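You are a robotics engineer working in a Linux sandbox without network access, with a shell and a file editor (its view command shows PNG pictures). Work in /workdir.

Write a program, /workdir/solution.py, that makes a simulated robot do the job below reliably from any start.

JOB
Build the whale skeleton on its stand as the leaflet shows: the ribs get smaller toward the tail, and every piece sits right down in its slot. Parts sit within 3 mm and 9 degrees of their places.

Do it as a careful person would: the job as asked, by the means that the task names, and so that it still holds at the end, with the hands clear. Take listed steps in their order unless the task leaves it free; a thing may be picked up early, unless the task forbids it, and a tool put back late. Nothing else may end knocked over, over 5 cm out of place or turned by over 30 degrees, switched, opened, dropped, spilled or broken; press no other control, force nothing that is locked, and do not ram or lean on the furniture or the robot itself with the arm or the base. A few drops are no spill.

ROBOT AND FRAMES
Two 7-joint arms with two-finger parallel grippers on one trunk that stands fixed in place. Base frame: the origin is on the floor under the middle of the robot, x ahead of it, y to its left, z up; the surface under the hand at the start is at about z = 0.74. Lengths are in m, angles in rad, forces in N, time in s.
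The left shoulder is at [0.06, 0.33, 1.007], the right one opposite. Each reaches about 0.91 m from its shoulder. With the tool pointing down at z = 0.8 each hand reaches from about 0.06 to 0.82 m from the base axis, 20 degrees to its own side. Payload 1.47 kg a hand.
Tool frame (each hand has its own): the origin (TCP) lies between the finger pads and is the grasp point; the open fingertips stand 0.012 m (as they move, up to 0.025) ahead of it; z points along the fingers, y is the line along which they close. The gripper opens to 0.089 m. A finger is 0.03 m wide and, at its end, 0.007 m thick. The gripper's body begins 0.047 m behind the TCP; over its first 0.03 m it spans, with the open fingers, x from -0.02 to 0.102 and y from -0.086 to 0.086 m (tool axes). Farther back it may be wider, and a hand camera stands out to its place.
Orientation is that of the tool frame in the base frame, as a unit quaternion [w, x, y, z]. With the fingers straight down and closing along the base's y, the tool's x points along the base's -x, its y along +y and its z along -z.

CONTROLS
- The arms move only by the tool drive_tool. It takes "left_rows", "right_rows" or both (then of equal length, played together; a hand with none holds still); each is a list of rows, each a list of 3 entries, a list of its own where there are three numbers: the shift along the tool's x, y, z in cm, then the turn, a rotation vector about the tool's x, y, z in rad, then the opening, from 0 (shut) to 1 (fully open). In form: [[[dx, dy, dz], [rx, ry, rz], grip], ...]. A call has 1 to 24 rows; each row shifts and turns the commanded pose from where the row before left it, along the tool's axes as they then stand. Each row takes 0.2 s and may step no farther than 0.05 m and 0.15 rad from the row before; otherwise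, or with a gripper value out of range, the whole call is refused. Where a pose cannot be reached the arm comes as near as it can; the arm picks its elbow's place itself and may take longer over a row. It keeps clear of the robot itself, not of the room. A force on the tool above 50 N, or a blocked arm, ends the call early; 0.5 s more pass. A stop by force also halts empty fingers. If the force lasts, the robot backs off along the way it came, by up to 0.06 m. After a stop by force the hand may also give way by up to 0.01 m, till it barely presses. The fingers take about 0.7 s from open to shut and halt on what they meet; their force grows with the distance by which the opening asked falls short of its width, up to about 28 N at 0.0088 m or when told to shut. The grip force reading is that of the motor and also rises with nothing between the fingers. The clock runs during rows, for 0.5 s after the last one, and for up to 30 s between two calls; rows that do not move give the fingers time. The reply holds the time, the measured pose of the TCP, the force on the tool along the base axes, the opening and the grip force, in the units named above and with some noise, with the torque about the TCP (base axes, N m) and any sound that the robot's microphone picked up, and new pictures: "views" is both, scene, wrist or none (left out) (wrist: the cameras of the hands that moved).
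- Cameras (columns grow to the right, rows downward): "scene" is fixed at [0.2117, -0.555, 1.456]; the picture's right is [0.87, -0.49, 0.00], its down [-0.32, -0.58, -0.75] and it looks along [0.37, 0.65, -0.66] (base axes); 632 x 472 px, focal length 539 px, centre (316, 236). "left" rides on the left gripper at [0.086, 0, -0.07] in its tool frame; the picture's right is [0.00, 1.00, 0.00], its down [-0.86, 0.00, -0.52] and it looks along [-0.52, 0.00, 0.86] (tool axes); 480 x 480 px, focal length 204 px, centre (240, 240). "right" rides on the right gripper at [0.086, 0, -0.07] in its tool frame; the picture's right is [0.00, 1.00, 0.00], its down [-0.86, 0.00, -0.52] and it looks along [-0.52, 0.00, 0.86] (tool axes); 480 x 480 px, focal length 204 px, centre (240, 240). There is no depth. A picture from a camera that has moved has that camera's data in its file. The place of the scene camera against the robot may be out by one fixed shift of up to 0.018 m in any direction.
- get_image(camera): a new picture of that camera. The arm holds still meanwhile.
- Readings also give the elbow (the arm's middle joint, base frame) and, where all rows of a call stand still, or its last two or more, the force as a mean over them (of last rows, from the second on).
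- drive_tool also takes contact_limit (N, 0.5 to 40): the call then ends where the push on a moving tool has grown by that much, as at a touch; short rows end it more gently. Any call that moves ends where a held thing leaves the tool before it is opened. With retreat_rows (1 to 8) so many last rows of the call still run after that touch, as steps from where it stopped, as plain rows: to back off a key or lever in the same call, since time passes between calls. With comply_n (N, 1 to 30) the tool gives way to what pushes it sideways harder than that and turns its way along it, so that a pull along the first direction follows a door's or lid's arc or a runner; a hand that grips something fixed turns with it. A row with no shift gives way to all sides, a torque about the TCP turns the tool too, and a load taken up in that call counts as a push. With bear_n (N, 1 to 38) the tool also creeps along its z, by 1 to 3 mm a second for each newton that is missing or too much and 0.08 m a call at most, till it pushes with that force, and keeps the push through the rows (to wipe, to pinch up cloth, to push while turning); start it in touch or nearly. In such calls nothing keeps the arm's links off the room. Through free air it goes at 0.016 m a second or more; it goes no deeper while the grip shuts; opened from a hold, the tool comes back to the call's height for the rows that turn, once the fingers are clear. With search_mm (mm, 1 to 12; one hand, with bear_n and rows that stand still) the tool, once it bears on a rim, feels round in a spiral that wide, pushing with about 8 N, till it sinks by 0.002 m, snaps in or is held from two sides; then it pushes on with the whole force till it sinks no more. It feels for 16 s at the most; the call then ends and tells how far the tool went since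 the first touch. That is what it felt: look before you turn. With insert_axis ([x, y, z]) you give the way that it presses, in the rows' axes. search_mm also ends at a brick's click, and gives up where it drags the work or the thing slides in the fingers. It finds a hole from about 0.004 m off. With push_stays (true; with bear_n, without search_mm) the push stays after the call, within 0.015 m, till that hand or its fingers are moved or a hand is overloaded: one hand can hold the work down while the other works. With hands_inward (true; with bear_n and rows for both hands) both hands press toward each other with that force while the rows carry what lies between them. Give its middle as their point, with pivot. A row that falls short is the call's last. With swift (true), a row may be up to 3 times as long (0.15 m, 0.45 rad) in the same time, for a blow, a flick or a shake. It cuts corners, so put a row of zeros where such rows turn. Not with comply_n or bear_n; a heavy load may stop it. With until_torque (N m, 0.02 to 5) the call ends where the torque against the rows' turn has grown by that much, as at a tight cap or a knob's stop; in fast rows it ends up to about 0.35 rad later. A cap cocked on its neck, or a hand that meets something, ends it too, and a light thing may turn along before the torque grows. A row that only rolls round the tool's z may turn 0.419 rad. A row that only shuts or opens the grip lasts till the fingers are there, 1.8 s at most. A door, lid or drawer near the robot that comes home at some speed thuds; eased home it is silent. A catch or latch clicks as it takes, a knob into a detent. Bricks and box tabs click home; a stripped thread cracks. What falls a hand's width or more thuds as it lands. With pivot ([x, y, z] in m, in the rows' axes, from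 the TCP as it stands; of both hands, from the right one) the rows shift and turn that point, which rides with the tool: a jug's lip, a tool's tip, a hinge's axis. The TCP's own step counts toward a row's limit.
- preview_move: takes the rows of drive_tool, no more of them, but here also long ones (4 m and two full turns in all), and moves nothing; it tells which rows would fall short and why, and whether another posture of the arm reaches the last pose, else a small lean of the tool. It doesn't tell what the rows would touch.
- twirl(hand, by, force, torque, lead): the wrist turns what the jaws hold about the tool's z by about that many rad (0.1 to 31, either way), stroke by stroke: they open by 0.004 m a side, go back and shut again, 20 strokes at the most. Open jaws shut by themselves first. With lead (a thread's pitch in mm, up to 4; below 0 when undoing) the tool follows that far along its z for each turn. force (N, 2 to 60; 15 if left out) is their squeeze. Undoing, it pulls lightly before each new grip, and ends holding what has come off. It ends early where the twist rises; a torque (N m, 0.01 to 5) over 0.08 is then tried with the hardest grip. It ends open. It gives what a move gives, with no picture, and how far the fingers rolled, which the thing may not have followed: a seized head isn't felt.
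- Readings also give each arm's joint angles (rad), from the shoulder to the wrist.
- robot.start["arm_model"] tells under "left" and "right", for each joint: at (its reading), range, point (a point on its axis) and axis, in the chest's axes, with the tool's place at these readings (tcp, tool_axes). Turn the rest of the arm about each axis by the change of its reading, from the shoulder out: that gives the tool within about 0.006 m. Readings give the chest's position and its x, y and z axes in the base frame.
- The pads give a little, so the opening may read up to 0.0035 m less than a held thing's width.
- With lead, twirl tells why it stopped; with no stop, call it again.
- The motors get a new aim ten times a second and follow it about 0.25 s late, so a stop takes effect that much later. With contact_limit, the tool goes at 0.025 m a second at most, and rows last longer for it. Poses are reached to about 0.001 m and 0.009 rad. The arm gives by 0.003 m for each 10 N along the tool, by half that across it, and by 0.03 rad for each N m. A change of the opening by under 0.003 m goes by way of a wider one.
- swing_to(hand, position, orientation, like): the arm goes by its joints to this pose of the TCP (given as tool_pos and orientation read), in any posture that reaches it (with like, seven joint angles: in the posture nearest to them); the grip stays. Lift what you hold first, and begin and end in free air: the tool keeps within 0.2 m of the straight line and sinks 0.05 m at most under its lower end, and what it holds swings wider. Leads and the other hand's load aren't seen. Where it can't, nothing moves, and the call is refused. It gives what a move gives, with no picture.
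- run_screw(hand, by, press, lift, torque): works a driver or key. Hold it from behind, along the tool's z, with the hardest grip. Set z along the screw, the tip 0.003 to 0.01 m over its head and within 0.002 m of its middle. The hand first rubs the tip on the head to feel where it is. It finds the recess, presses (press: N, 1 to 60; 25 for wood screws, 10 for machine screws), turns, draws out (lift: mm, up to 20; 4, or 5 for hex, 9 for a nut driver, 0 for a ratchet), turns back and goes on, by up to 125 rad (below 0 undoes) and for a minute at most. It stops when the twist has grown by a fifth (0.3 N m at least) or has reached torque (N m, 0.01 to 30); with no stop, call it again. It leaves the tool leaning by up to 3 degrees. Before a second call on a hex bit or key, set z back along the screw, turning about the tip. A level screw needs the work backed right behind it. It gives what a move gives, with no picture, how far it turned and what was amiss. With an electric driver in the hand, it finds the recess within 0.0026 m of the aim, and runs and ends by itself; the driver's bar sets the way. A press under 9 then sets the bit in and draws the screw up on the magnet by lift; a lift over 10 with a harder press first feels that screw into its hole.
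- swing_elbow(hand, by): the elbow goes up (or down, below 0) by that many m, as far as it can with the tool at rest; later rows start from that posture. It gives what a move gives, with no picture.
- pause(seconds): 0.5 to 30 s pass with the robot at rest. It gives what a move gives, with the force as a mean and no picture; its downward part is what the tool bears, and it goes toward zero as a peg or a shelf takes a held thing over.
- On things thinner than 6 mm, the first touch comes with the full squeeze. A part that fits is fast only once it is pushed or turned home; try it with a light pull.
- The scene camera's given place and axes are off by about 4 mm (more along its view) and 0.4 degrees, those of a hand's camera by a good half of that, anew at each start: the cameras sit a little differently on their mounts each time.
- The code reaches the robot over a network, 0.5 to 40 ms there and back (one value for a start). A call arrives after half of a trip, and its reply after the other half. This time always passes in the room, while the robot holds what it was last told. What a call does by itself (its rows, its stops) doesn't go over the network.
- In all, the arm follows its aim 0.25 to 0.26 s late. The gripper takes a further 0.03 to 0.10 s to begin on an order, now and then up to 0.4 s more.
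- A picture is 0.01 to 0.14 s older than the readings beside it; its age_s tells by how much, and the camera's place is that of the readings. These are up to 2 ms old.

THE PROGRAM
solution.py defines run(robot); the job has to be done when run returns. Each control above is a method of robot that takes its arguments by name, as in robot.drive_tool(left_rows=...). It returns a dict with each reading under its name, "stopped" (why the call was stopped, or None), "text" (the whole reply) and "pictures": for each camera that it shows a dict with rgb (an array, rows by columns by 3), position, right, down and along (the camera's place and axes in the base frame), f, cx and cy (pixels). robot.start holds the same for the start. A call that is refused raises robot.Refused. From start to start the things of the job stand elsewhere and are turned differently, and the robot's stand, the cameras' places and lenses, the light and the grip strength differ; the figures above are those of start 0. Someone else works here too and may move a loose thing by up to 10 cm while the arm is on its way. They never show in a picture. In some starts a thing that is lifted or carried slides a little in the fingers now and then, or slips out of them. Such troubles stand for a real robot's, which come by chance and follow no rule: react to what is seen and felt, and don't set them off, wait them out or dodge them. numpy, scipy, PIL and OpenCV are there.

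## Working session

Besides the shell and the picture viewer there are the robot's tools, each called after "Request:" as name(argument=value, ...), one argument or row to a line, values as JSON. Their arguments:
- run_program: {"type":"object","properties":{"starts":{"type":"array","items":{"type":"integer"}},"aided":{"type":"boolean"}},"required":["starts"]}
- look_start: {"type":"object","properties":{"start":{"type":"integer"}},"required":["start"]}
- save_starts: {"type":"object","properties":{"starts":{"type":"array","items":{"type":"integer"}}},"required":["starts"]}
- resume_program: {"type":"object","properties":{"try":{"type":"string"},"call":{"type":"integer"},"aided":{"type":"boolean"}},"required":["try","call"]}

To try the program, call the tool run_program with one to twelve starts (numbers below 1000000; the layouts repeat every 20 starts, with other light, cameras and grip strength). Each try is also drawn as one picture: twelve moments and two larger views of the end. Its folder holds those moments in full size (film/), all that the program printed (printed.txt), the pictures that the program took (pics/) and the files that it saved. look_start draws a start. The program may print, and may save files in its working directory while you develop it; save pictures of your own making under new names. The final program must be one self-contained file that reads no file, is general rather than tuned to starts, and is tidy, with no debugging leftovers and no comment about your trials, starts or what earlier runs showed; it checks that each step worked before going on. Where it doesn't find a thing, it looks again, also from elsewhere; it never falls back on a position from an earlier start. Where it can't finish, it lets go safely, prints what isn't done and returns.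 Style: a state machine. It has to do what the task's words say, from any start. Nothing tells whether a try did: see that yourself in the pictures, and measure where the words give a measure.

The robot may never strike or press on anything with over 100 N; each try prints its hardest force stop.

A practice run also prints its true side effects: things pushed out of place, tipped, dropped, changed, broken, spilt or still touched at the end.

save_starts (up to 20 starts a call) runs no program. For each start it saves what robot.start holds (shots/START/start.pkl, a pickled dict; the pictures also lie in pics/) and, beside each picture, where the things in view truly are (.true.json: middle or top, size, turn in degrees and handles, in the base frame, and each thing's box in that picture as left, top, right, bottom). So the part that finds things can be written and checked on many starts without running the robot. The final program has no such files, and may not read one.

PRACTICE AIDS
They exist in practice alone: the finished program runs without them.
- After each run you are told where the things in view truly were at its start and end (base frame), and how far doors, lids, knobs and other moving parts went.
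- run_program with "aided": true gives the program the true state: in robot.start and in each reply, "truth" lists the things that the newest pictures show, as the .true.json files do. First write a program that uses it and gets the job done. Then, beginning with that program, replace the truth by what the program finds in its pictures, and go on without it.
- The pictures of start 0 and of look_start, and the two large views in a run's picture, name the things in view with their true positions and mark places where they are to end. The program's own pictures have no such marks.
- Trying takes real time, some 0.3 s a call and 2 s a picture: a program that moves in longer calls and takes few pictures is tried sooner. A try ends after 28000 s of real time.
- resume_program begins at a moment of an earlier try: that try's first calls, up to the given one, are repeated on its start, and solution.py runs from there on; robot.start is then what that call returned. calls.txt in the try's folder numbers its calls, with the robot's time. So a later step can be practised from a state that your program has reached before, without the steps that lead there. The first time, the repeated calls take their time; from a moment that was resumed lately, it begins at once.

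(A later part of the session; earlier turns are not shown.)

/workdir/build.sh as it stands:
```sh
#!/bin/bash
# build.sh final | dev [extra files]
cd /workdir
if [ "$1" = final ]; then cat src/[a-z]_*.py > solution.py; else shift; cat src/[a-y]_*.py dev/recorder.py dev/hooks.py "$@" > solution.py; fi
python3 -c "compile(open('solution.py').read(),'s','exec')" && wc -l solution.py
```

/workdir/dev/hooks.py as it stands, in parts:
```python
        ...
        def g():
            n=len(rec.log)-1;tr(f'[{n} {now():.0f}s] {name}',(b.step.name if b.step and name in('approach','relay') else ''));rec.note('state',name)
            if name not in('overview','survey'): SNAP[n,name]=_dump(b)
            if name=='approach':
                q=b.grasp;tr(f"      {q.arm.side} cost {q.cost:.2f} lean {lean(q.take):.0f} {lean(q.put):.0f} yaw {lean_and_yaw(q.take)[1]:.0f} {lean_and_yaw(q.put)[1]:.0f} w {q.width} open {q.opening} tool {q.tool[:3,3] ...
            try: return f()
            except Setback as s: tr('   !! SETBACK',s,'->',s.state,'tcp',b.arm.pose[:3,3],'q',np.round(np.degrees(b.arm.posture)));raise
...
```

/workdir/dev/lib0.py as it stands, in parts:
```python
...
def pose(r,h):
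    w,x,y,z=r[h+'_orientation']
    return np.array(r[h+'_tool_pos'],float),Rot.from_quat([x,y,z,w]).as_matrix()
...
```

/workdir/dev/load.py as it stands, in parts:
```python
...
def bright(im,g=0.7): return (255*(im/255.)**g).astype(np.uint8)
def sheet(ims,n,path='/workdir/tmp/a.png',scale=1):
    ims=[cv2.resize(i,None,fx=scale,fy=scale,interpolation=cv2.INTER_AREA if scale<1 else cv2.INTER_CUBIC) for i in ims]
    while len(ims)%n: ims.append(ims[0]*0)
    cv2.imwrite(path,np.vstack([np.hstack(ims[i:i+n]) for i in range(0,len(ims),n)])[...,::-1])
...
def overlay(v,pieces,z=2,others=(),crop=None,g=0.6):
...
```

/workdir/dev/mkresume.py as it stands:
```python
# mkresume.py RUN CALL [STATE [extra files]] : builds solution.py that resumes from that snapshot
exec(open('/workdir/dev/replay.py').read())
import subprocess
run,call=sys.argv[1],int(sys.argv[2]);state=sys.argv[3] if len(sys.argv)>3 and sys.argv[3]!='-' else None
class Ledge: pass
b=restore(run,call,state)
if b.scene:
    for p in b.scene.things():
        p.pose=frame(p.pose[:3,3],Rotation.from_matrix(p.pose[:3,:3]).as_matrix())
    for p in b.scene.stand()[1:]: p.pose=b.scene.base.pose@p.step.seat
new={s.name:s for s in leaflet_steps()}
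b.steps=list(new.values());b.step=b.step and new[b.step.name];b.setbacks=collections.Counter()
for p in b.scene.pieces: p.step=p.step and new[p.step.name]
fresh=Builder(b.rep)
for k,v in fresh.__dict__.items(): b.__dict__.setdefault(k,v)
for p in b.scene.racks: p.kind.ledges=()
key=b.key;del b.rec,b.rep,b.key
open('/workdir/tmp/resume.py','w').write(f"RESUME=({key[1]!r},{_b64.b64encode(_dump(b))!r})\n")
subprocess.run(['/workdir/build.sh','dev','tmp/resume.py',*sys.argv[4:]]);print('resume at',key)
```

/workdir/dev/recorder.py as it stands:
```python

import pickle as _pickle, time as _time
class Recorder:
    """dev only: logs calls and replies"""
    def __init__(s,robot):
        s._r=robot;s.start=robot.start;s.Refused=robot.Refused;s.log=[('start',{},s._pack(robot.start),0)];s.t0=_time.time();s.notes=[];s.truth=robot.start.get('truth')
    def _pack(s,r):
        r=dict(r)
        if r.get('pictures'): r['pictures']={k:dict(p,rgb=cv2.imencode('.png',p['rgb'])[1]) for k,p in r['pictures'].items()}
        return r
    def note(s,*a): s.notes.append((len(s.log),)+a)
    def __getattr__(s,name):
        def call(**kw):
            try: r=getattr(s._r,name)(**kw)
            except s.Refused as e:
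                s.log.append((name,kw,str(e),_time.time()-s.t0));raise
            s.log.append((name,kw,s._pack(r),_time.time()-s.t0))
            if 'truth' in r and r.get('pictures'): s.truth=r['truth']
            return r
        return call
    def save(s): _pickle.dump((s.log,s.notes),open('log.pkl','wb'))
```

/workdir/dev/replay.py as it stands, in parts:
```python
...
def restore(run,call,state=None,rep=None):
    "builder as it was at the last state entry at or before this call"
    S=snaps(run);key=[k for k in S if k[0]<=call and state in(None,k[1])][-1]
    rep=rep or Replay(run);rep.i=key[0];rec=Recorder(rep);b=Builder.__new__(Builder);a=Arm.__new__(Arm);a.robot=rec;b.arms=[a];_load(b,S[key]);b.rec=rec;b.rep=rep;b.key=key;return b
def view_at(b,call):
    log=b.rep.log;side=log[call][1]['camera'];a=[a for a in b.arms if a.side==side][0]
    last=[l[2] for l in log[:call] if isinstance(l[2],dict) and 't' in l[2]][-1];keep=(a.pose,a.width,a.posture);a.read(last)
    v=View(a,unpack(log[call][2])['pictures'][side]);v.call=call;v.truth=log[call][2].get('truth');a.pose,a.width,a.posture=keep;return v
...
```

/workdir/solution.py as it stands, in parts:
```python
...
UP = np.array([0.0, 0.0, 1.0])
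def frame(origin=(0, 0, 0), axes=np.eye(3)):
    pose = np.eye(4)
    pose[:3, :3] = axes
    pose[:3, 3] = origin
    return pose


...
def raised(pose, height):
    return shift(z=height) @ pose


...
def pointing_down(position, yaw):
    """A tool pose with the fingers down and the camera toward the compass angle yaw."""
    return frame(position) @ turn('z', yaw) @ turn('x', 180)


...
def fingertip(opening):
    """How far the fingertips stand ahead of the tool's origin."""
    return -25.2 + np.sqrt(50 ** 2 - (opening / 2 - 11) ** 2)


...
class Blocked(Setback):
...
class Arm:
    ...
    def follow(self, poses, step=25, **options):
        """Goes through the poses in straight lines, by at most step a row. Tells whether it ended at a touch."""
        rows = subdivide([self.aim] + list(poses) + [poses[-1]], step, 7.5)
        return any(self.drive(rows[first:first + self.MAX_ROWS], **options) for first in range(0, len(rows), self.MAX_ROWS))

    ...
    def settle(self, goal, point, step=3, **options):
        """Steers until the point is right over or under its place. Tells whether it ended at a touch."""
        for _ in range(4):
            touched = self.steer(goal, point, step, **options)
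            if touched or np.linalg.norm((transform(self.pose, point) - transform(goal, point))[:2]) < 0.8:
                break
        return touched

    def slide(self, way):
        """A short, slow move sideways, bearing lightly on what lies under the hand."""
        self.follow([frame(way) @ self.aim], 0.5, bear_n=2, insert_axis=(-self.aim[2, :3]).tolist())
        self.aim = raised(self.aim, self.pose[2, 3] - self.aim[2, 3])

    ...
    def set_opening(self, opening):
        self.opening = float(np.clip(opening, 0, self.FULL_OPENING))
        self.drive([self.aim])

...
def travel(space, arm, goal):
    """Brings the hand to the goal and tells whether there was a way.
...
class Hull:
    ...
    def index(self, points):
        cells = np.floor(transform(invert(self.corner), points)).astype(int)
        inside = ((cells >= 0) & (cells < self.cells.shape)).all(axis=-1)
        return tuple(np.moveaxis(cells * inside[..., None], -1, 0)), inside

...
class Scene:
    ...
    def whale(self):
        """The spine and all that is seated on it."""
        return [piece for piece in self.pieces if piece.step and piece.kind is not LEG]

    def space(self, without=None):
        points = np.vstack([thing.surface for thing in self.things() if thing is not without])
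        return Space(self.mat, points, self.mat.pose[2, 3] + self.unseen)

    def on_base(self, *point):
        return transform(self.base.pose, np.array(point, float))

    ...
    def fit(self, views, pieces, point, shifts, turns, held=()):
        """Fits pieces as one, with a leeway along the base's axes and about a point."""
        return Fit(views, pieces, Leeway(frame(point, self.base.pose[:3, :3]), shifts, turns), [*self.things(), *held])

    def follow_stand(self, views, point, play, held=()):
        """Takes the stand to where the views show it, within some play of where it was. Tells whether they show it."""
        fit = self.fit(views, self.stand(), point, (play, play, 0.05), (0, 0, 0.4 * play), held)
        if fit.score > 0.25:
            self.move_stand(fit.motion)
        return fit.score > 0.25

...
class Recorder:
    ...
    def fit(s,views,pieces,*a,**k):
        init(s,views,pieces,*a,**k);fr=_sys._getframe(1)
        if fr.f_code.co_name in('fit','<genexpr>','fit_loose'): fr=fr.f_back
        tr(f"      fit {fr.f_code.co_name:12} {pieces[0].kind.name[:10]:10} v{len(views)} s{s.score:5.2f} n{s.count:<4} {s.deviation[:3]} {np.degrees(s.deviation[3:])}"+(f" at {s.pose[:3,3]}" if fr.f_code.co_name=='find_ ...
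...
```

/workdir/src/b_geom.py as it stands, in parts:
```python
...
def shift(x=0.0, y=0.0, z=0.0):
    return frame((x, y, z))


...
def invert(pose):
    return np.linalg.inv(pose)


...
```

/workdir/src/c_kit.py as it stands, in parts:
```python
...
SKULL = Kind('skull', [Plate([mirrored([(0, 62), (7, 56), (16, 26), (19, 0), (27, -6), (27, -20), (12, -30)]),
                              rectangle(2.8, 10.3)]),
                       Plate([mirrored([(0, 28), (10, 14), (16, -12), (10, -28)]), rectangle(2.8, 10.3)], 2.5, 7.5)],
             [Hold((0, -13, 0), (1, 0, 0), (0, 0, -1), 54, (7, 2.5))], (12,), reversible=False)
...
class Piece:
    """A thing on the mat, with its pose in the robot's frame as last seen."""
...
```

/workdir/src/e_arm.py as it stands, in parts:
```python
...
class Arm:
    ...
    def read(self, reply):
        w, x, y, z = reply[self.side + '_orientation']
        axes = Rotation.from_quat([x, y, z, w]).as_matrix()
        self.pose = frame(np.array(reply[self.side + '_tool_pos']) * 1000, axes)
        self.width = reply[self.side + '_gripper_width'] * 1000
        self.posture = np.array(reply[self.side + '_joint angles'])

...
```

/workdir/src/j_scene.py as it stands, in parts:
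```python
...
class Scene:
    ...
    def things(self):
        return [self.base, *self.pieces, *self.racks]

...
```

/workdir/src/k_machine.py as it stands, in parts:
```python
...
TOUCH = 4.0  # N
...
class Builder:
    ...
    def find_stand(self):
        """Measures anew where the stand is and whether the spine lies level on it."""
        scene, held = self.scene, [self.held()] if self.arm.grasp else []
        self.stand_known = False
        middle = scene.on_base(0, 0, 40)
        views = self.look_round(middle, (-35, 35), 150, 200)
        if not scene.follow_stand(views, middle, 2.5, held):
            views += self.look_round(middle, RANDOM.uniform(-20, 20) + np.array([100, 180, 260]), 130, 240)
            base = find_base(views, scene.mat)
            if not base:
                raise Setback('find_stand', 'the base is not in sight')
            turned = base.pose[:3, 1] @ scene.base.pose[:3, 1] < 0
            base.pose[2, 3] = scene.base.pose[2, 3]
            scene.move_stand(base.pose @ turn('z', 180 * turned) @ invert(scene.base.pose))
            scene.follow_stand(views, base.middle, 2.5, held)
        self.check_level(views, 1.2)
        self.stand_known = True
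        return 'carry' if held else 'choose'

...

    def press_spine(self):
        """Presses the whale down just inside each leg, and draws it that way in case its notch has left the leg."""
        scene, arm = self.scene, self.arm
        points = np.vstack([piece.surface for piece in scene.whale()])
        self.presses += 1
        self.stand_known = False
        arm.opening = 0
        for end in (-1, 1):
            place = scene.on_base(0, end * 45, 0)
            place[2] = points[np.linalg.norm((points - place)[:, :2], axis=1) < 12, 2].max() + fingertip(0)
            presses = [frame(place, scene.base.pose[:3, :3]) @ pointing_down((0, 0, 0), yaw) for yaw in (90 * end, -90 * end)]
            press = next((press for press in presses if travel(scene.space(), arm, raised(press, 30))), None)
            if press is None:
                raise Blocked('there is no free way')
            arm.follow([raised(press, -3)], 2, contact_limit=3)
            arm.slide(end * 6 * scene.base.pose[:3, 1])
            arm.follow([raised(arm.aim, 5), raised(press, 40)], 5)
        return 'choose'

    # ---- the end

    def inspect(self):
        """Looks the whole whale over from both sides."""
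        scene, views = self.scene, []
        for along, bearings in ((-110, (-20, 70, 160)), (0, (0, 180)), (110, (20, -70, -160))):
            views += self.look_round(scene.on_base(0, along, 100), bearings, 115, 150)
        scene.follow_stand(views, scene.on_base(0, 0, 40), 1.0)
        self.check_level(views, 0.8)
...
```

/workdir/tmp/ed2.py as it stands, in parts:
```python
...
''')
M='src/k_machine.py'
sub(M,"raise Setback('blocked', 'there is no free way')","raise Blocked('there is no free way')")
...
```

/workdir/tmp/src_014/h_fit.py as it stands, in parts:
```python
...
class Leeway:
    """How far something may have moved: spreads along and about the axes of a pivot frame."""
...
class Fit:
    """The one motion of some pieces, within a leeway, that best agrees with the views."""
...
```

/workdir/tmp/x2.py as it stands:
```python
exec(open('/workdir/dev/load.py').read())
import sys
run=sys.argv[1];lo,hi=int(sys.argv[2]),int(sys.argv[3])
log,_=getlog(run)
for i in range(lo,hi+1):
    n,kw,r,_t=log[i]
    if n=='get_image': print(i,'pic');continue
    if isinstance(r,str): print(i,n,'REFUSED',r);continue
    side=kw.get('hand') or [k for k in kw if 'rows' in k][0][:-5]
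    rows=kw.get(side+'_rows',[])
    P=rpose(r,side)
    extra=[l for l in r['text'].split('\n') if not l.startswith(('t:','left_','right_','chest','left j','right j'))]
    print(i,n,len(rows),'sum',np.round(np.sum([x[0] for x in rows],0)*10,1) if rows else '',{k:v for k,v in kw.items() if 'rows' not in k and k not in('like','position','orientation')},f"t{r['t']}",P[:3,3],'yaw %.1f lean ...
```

```bash
cd /workdir && python3 tmp/x2.py 026 53 64 | cut -c1-260; cat > tmp/t2.py <<'E'
exec(open('/workdir/dev/replay.py').read())
b=restore('026',32,'find_stand')
V=[view_at(b,c) for c in (36,40,44,48)]
ims=[cv2.resize(bright(v.rgb,0.6)[60:400,20:460],None,fx=1.7,fy=1.7,interpolation=cv2.INTER_CUBIC) for v in V]
sheet(ims,2)
E
python3 tmp/t2.py
```

```text
53 drive_tool 2 sum [ 0.   0.  -7.6] {} t950.2 [438.1   4.2 988.7] yaw 90.1 lean 0.2 F [-0.6, -0.3, -0.2] w 0.0 q [ 32.1   5.9   9.8 106.4  -1.   67.7 -47.9] 
54 swing_to 0 sum  {'hand': 'right'} t954.2 [435.1 -84.7 989.1] yaw -90.1 lean 0.0 F [-0.9, 0.0, -0.4] w 0.0 q [ 26.7  -4.9   6.2 118.6   0.6  66.2 122.8] 
55 drive_tool 3 sum [-0.   0.  31.8] {} t955.3 [434.  -84.1 956.7] yaw -90.0 lean 0.0 F [0.2, 0.1, -0.3] w 0.0 q [ 26.7  -3.5   6.5 122.6   0.5  60.9 123. ] 
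56 drive_tool 18 sum [-0.  0. 33.] {'contact_limit': 3} t958.3 [434.8 -84.  938.6] yaw -90.1 lean 0.2 F [-0.2, -0.4, 1.2] w 0.0 q [ 26.6  -2.2   6.6 124.3   0.3  58.  123. ] stopped in row 12 (right hand): the force on the tool changed by as much as was asked;
57 drive_tool 13 sum [ 6. -0. -0.] {'bear_n': 2, 'insert_axis': [-1.7928894191666206e-06, 1.9132296256597315e-06, 0.9999999999965624]} t961.4 [434.3 -90.6 938.6] yaw -90.1 lean 0.0 F [0.2, 0.0, 3.0] w 0.0 q [ 26.3  -2.9   6.2 125.1   0.4  57.8 122.3] 
58 drive_tool 7 sum [ -6.   -0.  -28.4] {} t963.3 [435.2 -85.  965.8] yaw -90.0 lean 0.0 F [-0.3, -0.9, 0.9] w 0.0 q [ 26.4  -3.9   6.6 121.5   0.6  62.4 122.7] 
59 drive_tool 2 sum [  0.   -0.  -20.6] {} t964.3 [436.2 -83.7 987.2] yaw -90.1 lean 0.0 F [0.0, 0.5, -0.3] w 0.0 q [ 26.3  -4.5   6.7 118.6   0.6  65.9 122.8] 
60 swing_to 0 sum  {'hand': 'right'} t968.3 [435.    5.4 987.5] yaw 90.1 lean 0.1 F [0.4, -0.1, -0.5] w 0.0 q [ 40.    5.6   1.8 106.9  -0.2  67.5 -48.2] 
61 drive_tool 3 sum [ 0.  -0.  31.1] {} t969.4 [435.9   4.6 957. ] yaw 90.0 lean 0.1 F [0.9, -0.1, -0.5] w 0.0 q [ 39.8   6.9   2.  110.4  -0.3  62.7 -48.2] 
62 drive_tool 18 sum [ 0. -0. 33.] {'contact_limit': 3} t973.3 [435.2   5.3 929.3] yaw 90.0 lean 0.1 F [0.2, 0.2, 1.3] w 0.0 q [ 39.7   8.4   2.2 113.2  -0.4  58.4 -47.9] stopped in row 17 (right hand): the force on the tool changed by as much as was asked; th
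63 drive_tool 13 sum [ 6. -0.  0.] {'bear_n': 2, 'insert_axis': [1.7928894191666197e-06, -1.913229625904662e-06, 0.9999999999965624]} t976.5 [435.2  10.5 929.1] yaw 90.0 lean 0.1 F [0.2, -1.2, 1.6] w 0.0 q [ 39.9   9.    2.5 112.4  -0.5  58.6 -47.4] 
64 drive_tool 9 sum [ -6.    0.  -37.4] {} t978.8 [435.4   5.  966.8] yaw 90.0 lean 0.1 F [0.6, -0.9, -0.3] w 0.0 q [ 39.4   6.3   2.5 109.4  -0.3  64.1 -48. ] 
```

View /workdir/tmp/a.png

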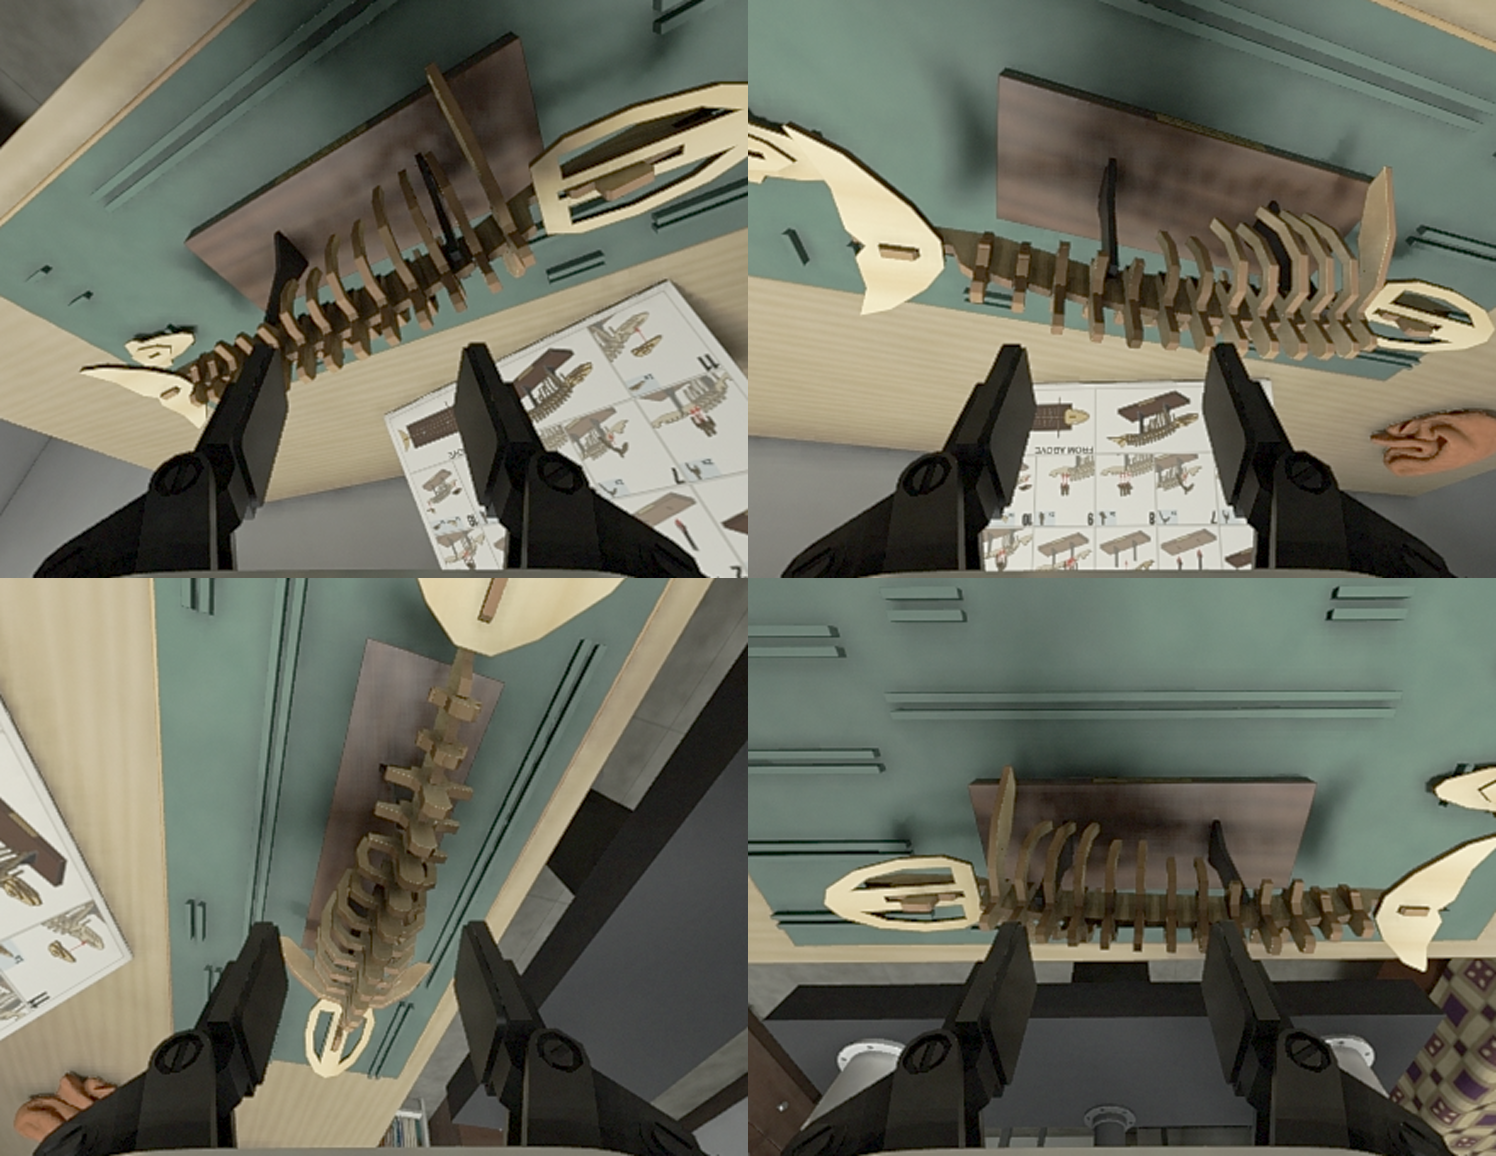

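```bash
cd /workdir && python3 - <<'E'
p='src/k_machine.py';s=open(p).read()
def rep(a,b,n=1):
    global s
    assert s.count(a)==n,(a,s.count(a));s=s.replace(a,b)
rep("""        if not scene.follow_stand(views, middle, 2.5, held):
""","""        if not (scene.follow_stand(views, middle, 2.5, held)
                or scene.fit(views, [scene.base], middle, (0.5, 0.5, 0.05), (0, 0, 0.2), held).score > 0.45):
""")
old=s[s.index('    def press_spine('):s.index('    # ---- the end')]
rep(old,'''    def press_spine(self):
        """The spine may have left a leg, sideways or lengthwise. By each leg it is pinched to the middle, then pressed and drawn."""
        scene, arm = self.scene, self.arm
        points = np.vstack([piece.surface for piece in scene.whale()])
        self.presses += 1
        self.stand_known = False
        for end in (-1, 1):
            top = scene.on_base(0, end * 45, 0)
            top[2] = points[np.linalg.norm((points - top)[:, :2], axis=1) < 12, 2].max()
            poses = [frame(top, scene.base.pose[:3, :3]) @ pointing_down(fingertip(0) * UP, way * end) for way in (90, -90)]
            arm.opening = 36
            touching = next((pose for pose in poses if travel(scene.space(), arm, raised(pose, 30))), None)
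            if touching is None:
                raise Blocked('there is no free way')
            arm.settle(raised(touching, -8), (0, 0, 0), contact_limit=TOUCH)
            for opening in (24, 16, 0, 20):
                arm.set_opening(opening)
            arm.follow([raised(touching, 25)], 5)
            arm.set_opening(0)
            arm.follow([raised(touching, -3)], 2, contact_limit=3)
            arm.slide(end * 6 * scene.base.pose[:3, 1])
            arm.follow([raised(arm.aim, 5), raised(touching, 40)], 5)
        return 'choose'

''')
open(p,'w').write(s)
E
python3 dev/mkresume.py 025_start21 542 choose && sed -i "s/^RESUME=('choose'/RESUME=('find_stand'/" solution.py; grep -c "RESUME=('find_stand" solution.py
```

```text
1999 solution.py
resume at (542, 'choose')
1
```

Request:
resume_program(
  try="025_start21",
  call=542,
  aided=true,
)

```text
start 21: the program ran to its end; ended at 1147 s after 179 calls; force stops 0; side effects: none; picture: runs/027_start21/film.png
truly, at the start (base frame, m): stand leg middle [0.54, 0.12, 0.807], turned -90.0 degrees; stand leg middle [0.54, 0.045, 0.807], turned -90.0 degrees; whale spine middle [0.6, -0.035, 0.771], turned -90.0 degrees; flipper piece middle [0.54, -0.13, 0.787], turned -90.0 degrees; large rib middle [0.34, 0.3, 0.797], turned -90.0 degrees; large rib middle [0.42, 0.21, 0.797], turned -90.0 degrees; large rib middle [0.5, 0.3, 0.797], turned -90.0 degrees; medium rib middle [0.42, 0.305, 0.789], turned -90.0 degrees; medium rib middle [0.5, 0.205, 0.789], turned -90.0 degrees; small rib middle [0.34, 0.205, 0.781], turned -90.0 degrees; small rib middle [0.58, 0.26, 0.781], turned -90.0 degrees; wide tail bone middle [0.33, 0.11, 0.772], turned -90.0 degrees; wide tail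 bone middle [0.33, -0.04, 0.772], turned -90.0 degrees; wide tail bone middle [0.33, -0.115, 0.772], turned -90.0 degrees; narrow tail bone middle [0.33, 0.035, 0.768], turned -90.0 degrees; narrow tail bone middle [0.33, -0.185, 0.768], turned -90.0 degrees
truly, at the end (base frame, m): stand leg middle [0.435, -0.103, 0.817], turned 180.0 degrees; stand leg middle [0.435, 0.023, 0.817], turned -180.0 degrees; whale spine middle [0.435, -0.035, 0.861], turned -90.0 degrees; flipper piece middle [0.435, 0.05, 0.854], turned 180.0 degrees; large rib middle [0.435, -0.004, 0.854], turned 0.0 degrees; large rib middle [0.435, 0.014, 0.853], turned 0.0 degrees; large rib middle [0.435, 0.032, 0.851], turned 180.0 degrees; medium rib middle [0.435, -0.022, 0.863], turned 0.0 degrees; medium rib middle [0.435, -0.04, 0.864], turned 0.0 degrees; small rib middle [0.435, -0.076, 0.87], turned 0.0 degrees; small rib middle [0.435, -0.058, 0.871], turned 0.0 degrees; wide tail bone middle [0.435, -0.13, 0.875], turned 0.0 degrees; wide tail bone middle [0.435, -0.094, 0.88], turned 180.0 degrees; wide tail bone middle [0.435, -0.112, 0.878], turned 180.0 degrees; narrow tail bone middle [0.435, -0.148, 0.868], turned 180.0 degrees; narrow tail bone middle [0.435, -0.166, 0.864], turned 180.0 degrees
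jaw, find_stand: the spine is not level
jaw, find_stand: the spine is not level
skull, examine: the skull is 4 mm and 5 degrees off
The whale is built.
calls 180 real 452
```

```bash
cd /workdir && cut -c1-190 runs/027_start21/trace.txt | head -130
```

```text
[0 838s] find_stand 
    pic 4 r [399.5  -3.9 966.8] err [-0.67  0.15  0.93] w61.6 | spine [0.436, -0.03, 0.867] tilt 6
    pic 8 r [410.6 -98.6 966.8] err [0.32 0.74 0.93] w61.6 | spine [0.436, -0.03, 0.867] tilt 6
      fit follow_stand base       v2 s 0.30 n4339 [-0.02  2.81 -0.02] [-0.    0.   -0.31]
      fit find_stand   base       v2 s 0.48 n532  [-0.4 -0.3 -0. ] [-0.    0.   -0.22]
      fit tilt         jaw        v2 s 0.28 n3541 [0.25 0.13 0.19] [-4.81 -0.62  0.27]
   !! SETBACK the spine is not level -> press_spine tcp [410.6 -98.6 966.8] q [  36.  -19.   -1.  141.   -8.   44. -155.]
[8 849s] press_spine 
[34 902s] choose 
[34 902s] find_stand 
    pic 38 r [399.5  -4.5 966.8] err [-0.67 -0.45  0.93] w0.2 | spine [0.436, -0.03, 0.867] tilt 6
    pic 42 r [410.  -99.2 964.2] err [-0.28  0.14 -1.67] w0.2 | spine [0.436, -0.03, 0.867] tilt 6
      fit follow_stand base       v2 s 0.30 n4368 [-0.44  1.5   0.  ] [-0.   -0.   -0.18]
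      fit find_stand   base       v2 s 0.49 n532  [-0.38 -0.29 -0.  ] [-0.    0.   -0.22]
      fit tilt         jaw        v2 s 0.35 n3583 [0.49 1.37 0.04] [-4.02 -0.89  1.26]
   !! SETBACK the spine is not level -> press_spine tcp [410.  -99.2 964.2] q [  36.  -19.   -1.  141.   -8.   44. -155.]
[42 909s] press_spine 
[69 964s] choose 
[69 964s] find_stand 
    pic 73 r [398.1  -2.8 966.7] err [-2.07  1.25  0.83] w0.1
    pic 77 r [ 410.4 -100.4  964.3] err [ 0.12 -1.06 -1.57] w0.1
      fit follow_stand base       v2 s 0.66 n4385 [-0.3  -0.43 -0.13] [ 0.   -0.   -0.43]
      fit tilt         jaw        v2 s 0.68 n3634 [ 0.03 -0.01 -0.15] [ 0.08 -0.08  0.05]
      fit tilt         jaw        v2 s 0.68 n3636 [ 0.11 -0.01 -0.27] [ 0.05 -0.09  0.03]
[77 972s] choose 
[77 972s] approach skull
      right cost -0.80 lean 0 0 yaw -90 -90 w 54 open 68 tool [  0.   -13.    14.17] at [ 476.96 -337.98  761.43]
    pic 81 r [ 477.7 -358.2  825.8] err [ 0.68 -0.68  0.06] w68.6
      fit approach     skull      v1 s 0.89 n286  [0.19 0.11 0.16] [ 0.65 -0.04  0.09]
[81 983s] grip 
[84 988s] lift 
    pic 86 r [ 476.1 -358.3  796.2] err [-1.04  0.1   0.3 ] w54.0
      fit see_held     skull      v1 s 0.81 n349  [-0.04  0.02 -0.16] [ 0.24  0.09 -0.11]
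[86 990s] carry 
[88 998s] align 
    pic 89 r [434.   90.3 905.6] err [-1.28  0.76 -0.23] w54.0
      fit see_held     skull      v1 s 0.43 n349  [-0.06 -0.03  0.12] [-0.    0.03  0.  ]
      fit see_held     skull      v1 s 0.67 n325  [ 0.63 -0.12  0.16] [0.33 4.91 0.08]
      fit follow_stand base       v1 s 0.79 n1656 [-0.15 -0.14 -0.02] [0. 0. 0.]
      fit tilt         jaw        v1 s 0.81 n1440 [-0.01  0.01 -0.19] [0.31 0.1  0.01]
      fit tilt         jaw        v1 s 0.80 n1430 [ 0.02 -0.01 -0.41] [0.19 0.07 0.01]
      fit take_aim     jaw        v1 s 0.81 n1435 [-0.03  0.01 -0.02] [0.   0.   0.01]
[89 998s] insert 
    pic 93 r [435.2  88.5 891.4] err [-0.72  1.37  0.38] w54.0 | spine [0.435, -0.036, 0.863] tilt 2
      fit tilt         jaw        v1 s 0.85 n1397 [-0.14 -1.33  0.21] [-1.66 -0.54  0.33]
    pic 95 r [435.   90.6 897.1] err [-0.07  1.96  0.65] w54.0
      fit follow_stand base       v1 s 0.80 n1614 [-0.05  0.05 -0.  ] [0.   0.   0.09]
      fit tilt         jaw        v1 s 0.81 n1504 [ 0.02 -0.05  0.11] [0.25 0.1  0.01]
      fit tilt         jaw        v1 s 0.81 n1507 [ 0.06 -0.06 -0.24] [0.2  0.08 0.02]
      fit take_aim     jaw        v1 s 0.80 n1501 [-0.01  0.01 -0.01] [0.   0.   0.01]
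    pic 98 r [434.5  89.3 892.2] err [-0.56  1.77  1.03] w54.0 | spine [0.435, -0.035, 0.862] tilt 1
      fit tilt         jaw        v1 s 0.80 n1541 [-0.04 -0.12  0.1 ] [-0.97  0.23  0.05]
    pic 100 r [434.4  88.8 897. ] err [-0.66  0.11  0.54] w54.0
      fit follow_stand base       v1 s 0.79 n1646 [0.17 0.05 0.03] [ 0.    0.   -0.03]
      fit tilt         jaw        v1 s 0.79 n1569 [ 0.   -0.04  0.16] [0.19 0.11 0.02]
      fit tilt         jaw        v1 s 0.81 n1517 [ 0.04 -0.05 -0.15] [0.18 0.1  0.02]
      fit take_aim     jaw        v1 s 0.78 n1581 [-0.01  0.    0.02] [0.   0.   0.01]
    pic 103 r [436.5  89.1 890.7] err [0.32 0.88 0.  ] w54.0
      fit tilt         jaw        v1 s 0.79 n1593 [0.4  0.25 0.06] [ 0.29  0.27 -0.19]
    pic 105 r [435.1  88.7 888.9] err [-0.2   0.66  0.88] w54.0 | spine [0.435, -0.035, 0.861] tilt 1
      fit tilt         jaw        v1 s 0.80 n1572 [-0.15  0.2   0.01] [0.2  0.59 0.2 ]
    [105] ledge 12 ok held-seat [-0.15  0.75 14.52] -> [-0.05  0.05  6.92] goal-seat [0.41 0.09]
[108 1023s] verify 
    pic 109 r [434.8  89.2 934.3] err [-0.92  0.99  0.48] w59.4
      fit follow_stand base       v1 s 0.76 n1711 [-0.17 -0.23 -0.03] [ 0.    0.   -0.01]
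      fit fit_seated   skull      v1 s 0.67 n291  [-0.04 -0.58  3.56] [ 4.45  0.31 -0.01]
[109 1023s] examine 
    pic 115 l [425.4 119.1 992.1] err [-0.19  0.01 -0.12] w17.9
    pic 118 l [416.4 103.  992.4] err [0.22 0.2  0.18] w17.9
    pic 121 l [425.7  86.7 992.6] err [0.11 0.2  0.38] w17.9
      fit follow_stand base       v3 s 0.64 n4676 [0.26 0.27 0.03] [-0.    0.   -0.12]
      fit fit_seated   skull      v3 s 0.71 n669  [-0.31 -0.22  4.02] [ 5.28 -0.42 -0.56]
      fit fit_seated   skull      v3 s 0.71 n673  [-0.47 -0.11  4.31] [ 6.49 -0.6   0.01]
   !! SETBACK the skull is 4 mm and 5 degrees off -> choose tcp [425.7  86.7 992.6] q [ 37.  -5.   4. 118. -16.  70. -73.]
[121 1045s] choose 
[121 1045s] approach skull
      right cost -0.63 lean 5 0 yaw -91 -90 w 54 open 68 tool [  0.   -13.    14.17] at [435.   109.83 872.27]
    pic 126 r [433.6  84.  935.7] err [-0.67 -0.01  1.37] w67.5
      fit approach     skull      v1 s 0.67 n260  [ 0.   -0.31  0.05] [ 0.52 -0.04  0.27]
[126 1057s] grip 
[129 1062s] lift 
    pic 131 r [436.   88.6 903.7] err [ 1.24 -0.1  -1.1 ] w54.0
      fit see_held     skull      v1 s 0.60 n353  [-0.16 -0.05 -0.26] [-0.11 -0.95  0.08]
[131 1064s] carry 
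[132 1066s] align 
    pic 133 r [436.5  90.9 905.5] err [ 1.36  0.17 -0.36] w54.0
      fit see_held     skull      v1 s 0.66 n353  [ 0.02 -0.02  0.08] [-0.02 -0.15  0.01]
      fit follow_stand base       v1 s 0.86 n1684 [ 0.27 -0.16 -0.01] [ 0.   0.  -0.1]
      fit tilt         jaw        v1 s 0.86 n1490 [ 0.   -0.   -0.05] [ 0.17  0.05 -0.02]
      fit tilt         jaw        v1 s 0.86 n1488 [-0.03  0.   -0.25] [ 0.11  0.05 -0.01]
      fit take_aim     jaw        v1 s 0.86 n1485 [ 0.02  0.01 -0.01] [ 0.    0.   -0.01]
[133 1066s] insert 
    pic 136 r [435.   90.6 891. ] err [ 0.31  0.02 -0.18] w54.0
      fit tilt         jaw        v1 s 0.85 n1602 [-0.04  0.11 -0.15] [0.18 0.07 0.  ]
    pic 138 r [434.8  89.9 888.1] err [-0.3  -0.67  0.09] w54.0
      fit tilt         jaw        v1 s 0.85 n1618 [-0.15 -0.03  0.06] [0.17 0.05 0.02]
    [138] ledge 12 ok held-seat [-0.27 -0.08 14.42] -> [-0.53 -0.68  6.22] goal-seat [0.02 0.01]
[141 1077s] verify 
    pic 142 r [436.4  91.1 933.6] err [ 0.82 -0.03 -0.69] w59.7
      fit follow_stand base       v1 s 0.84 n1807 [ 0.01 -0.04 -0.07] [0.   0.   0.02]
      fit fit_seated   skull      v1 s 0.68 n280  [ 0.06 -0.08 -0.4 ] [0.07 0.04 0.11]
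[142 1077s] choose 
[142 1077s] inspect 
    pic 146 r [ 424.1 -135.3  977.4] err [-0.31  1.68  1.74] w59.7
    pic 150 r [ 422.  -160.6  975.8] err [ 0.4  -0.15  0.14] w59.7
    pic 154 r [ 444.6 -164.2  976.3] err [-0.46 -0.93  0.64] w59.7
    pic 158 r [421.2 -40.7 975.7] err [-0.06 -0.57  0.04] w59.7
    pic 162 r [449.5 -40.7 974.4] err [ 0.61 -0.57 -1.26] w59.7
    pic 168 l [424.2  57.8 975.7] err [-0.89  1.07  0.04] w17.9
    pic 172 l [422.2  80.2 975.7] err [-0.07  0.    0.04] w17.9
    pic 176 l [445.4  82.6 976.4] err [-0.34 -0.42  0.74] w17.9
      fit follow_stand base       v8 s 0.72 n15007 [-0.04  0.38 -0.06] [ 0.  -0.   0.1]
      fit tilt         skull      v8 s 0.77 n12441 [ 0.    0.01 -0.01] [ 0.05  0.01 -0.01]
      fit tilt         skull      v8 s 0.77 n12441 [-0.01  0.01 -0.11] [ 0.05  0.01 -0.01]
      fit fit_seated   skull      v8 s 0.81 n1392 [ 0.14 -0.04  0.04] [ 0.08 -0.15  0.12]
      fit fit_seated   skull      v8 s 0.81 n1392 [ 0.14 -0.04  0.04] [ 0.08 -0.15  0.13]
      fit fit_seated   jaw        v8 s 0.94 n774  [ 0.01  0.45 -0.1 ] [0.11 0.06 0.1 ]
      fit fit_seated   jaw        v8 s 0.94 n776  [ 0.    0.48 -0.1 ] [0.11 0.09 0.11]
      fit fit_seated   fluke      v8 s 1.06 n865  [ 0.19 -0.4  -0.45] [-0.51 -0.08  0.03]
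      fit fit_seated   fluke      v8 s 1.06 n865  [ 0.17 -0.4  -0.46] [-0.53 -0.11  0.07]
      fit fit_seated   narrow tai v8 s 0.66 n249  [ 0.06 -0.2  -0.57] [-0.23 -0.1  -0.43]
      fit fit_seated   narrow tai v8 s 0.66 n249  [ 0.04 -0.21 -0.57] [-0.27 -0.13 -0.6 ]
      fit fit_seated   narrow tai v8 s 0.63 n244  [ 0.13 -0.06 -0.47] [-0.14 -0.05  0.42]
      fit fit_seated   narrow tai v8 s 0.63 n244  [ 0.16 -0.07 -0.41] [-0.37 -0.08  0.56]
      fit fit_seated   wide tail  v8 s 0.70 n384  [-0.14  0.07 -0.27] [-0.07  0.03  0.07]
      fit fit_seated   wide tail  v8 s 0.70 n384  [-0.15  0.08 -0.27] [-0.06  0.05  0.07]
      fit fit_seated   wide tail  v8 s 0.70 n422  [ 0.07  0.04 -0.16] [0.02 0.03 0.44]
      fit fit_seated   wide tail  v8 s 0.70 n423  [ 0.08  0.04 -0.17] [0.03 0.03 0.47]
      fit fit_seated   wide tail  v8 s 0.66 n477  [ 0.03 -0.12  0.02] [0.21 0.03 0.43]
      fit fit_seated   wide tail  v8 s 0.66 n478  [ 0.03 -0.12  0.02] [0.21 0.03 0.48]
```

```bash
cd /workdir && cat > tmp/t3.py <<'E'
exec(open('/workdir/dev/replay.py').read())
b=restore('027',88,'align');g=b.grasp;ims=[]
for c in (86,89,93,95,98,100,103,105):
    v=view_at(b,c);held=Piece(SKULL,v.tool@invert(g.tool));pads=v.tool@shift(z=fingertip(g.width)-6)
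    out=[]
    for sh,tu in (((0.2,0.15,2.5),(0.1,0.2,0.1)),((2,.7,4),(3,8,3)),((1,.4,2.5),(1,4,1))):
        f=Fit([v],[held],Leeway(pads,sh,tu),b.scene.things());out.append(f'{f.score:.2f} n{f.count} {f.deviation[:3]} {np.degrees(f.deviation[3:])} |')
        if c in(89,100) and len(out)<3: ims.append(overlay(v,[Piece(SKULL,f.pose)],z=5,crop=600))
    print(c,*out,[ (t['tilt']) for t in v.truth if 'skull' in t['name']])
sheet(ims,2)
E
python3 tmp/t3.py
```

```text
86 0.81 n349 [-0.   -0.   -0.01] [ 0.02  0.01 -0.  ] | 0.83 n350 [ 0.3  -0.12 -0.17] [ 1.1  -0.   -0.18] | 0.83 n349 [ 0.22 -0.1  -0.1 ] [ 0.93 -0.03 -0.16] | []
89 0.43 n349 [-0.06 -0.02  0.14] [0.   0.03 0.  ] | 0.67 n325 [ 0.63 -0.12  0.15] [0.33 4.93 0.02] | 0.67 n324 [ 0.53 -0.11  0.26] [0.26 4.88 0.03] | []
93 0.46 n350 [-0.01  0.02 -0.79] [0.   0.07 0.  ] | 0.66 n321 [ 0.36 -0.11  0.4 ] [ 0.34  4.73 -0.01] | 0.66 n322 [ 0.32 -0.11  0.44] [ 0.3  4.7 -0. ] | []
95 0.46 n350 [-0.05  0.   -0.37] [0.   0.09 0.  ] | 0.66 n325 [ 0.36 -0.1   0.41] [0.3 4.7 0. ] | 0.66 n325 [ 0.3  -0.1   0.47] [0.27 4.67 0.01] | []
98 0.49 n350 [-0.02  0.07 -0.76] [-0.    0.07 -0.01] | 0.66 n320 [ 0.41 -0.11  0.35] [ 0.25  4.78 -0.01] | 0.67 n321 [ 0.35 -0.1   0.4 ] [0.22 4.74 0.  ] | []
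100 0.47 n350 [-0.06  0.02 -0.6 ] [ 0.    0.09 -0.  ] | 0.66 n324 [ 0.33 -0.11  0.44] [ 0.37  4.71 -0.02] | 0.66 n324 [ 0.28 -0.1   0.49] [ 0.31  4.68 -0.01] | []
103 0.43 n347 [-0.06  0.03 -0.61] [ 0.    0.09 -0.01] | 0.61 n318 [ 0.37 -0.12  0.38] [ 0.36  4.74 -0.  ] | 0.62 n319 [ 0.3  -0.11  0.44] [0.28 4.71 0.01] | []
105 0.43 n343 [-0.02  0.03 -0.92] [-0.    0.07  0.01] | 0.62 n319 [ 0.53 -0.1   0.23] [0.29 4.77 0.02] | 0.62 n319 [ 0.41 -0.09  0.33] [0.21 4.72 0.03] | []
```

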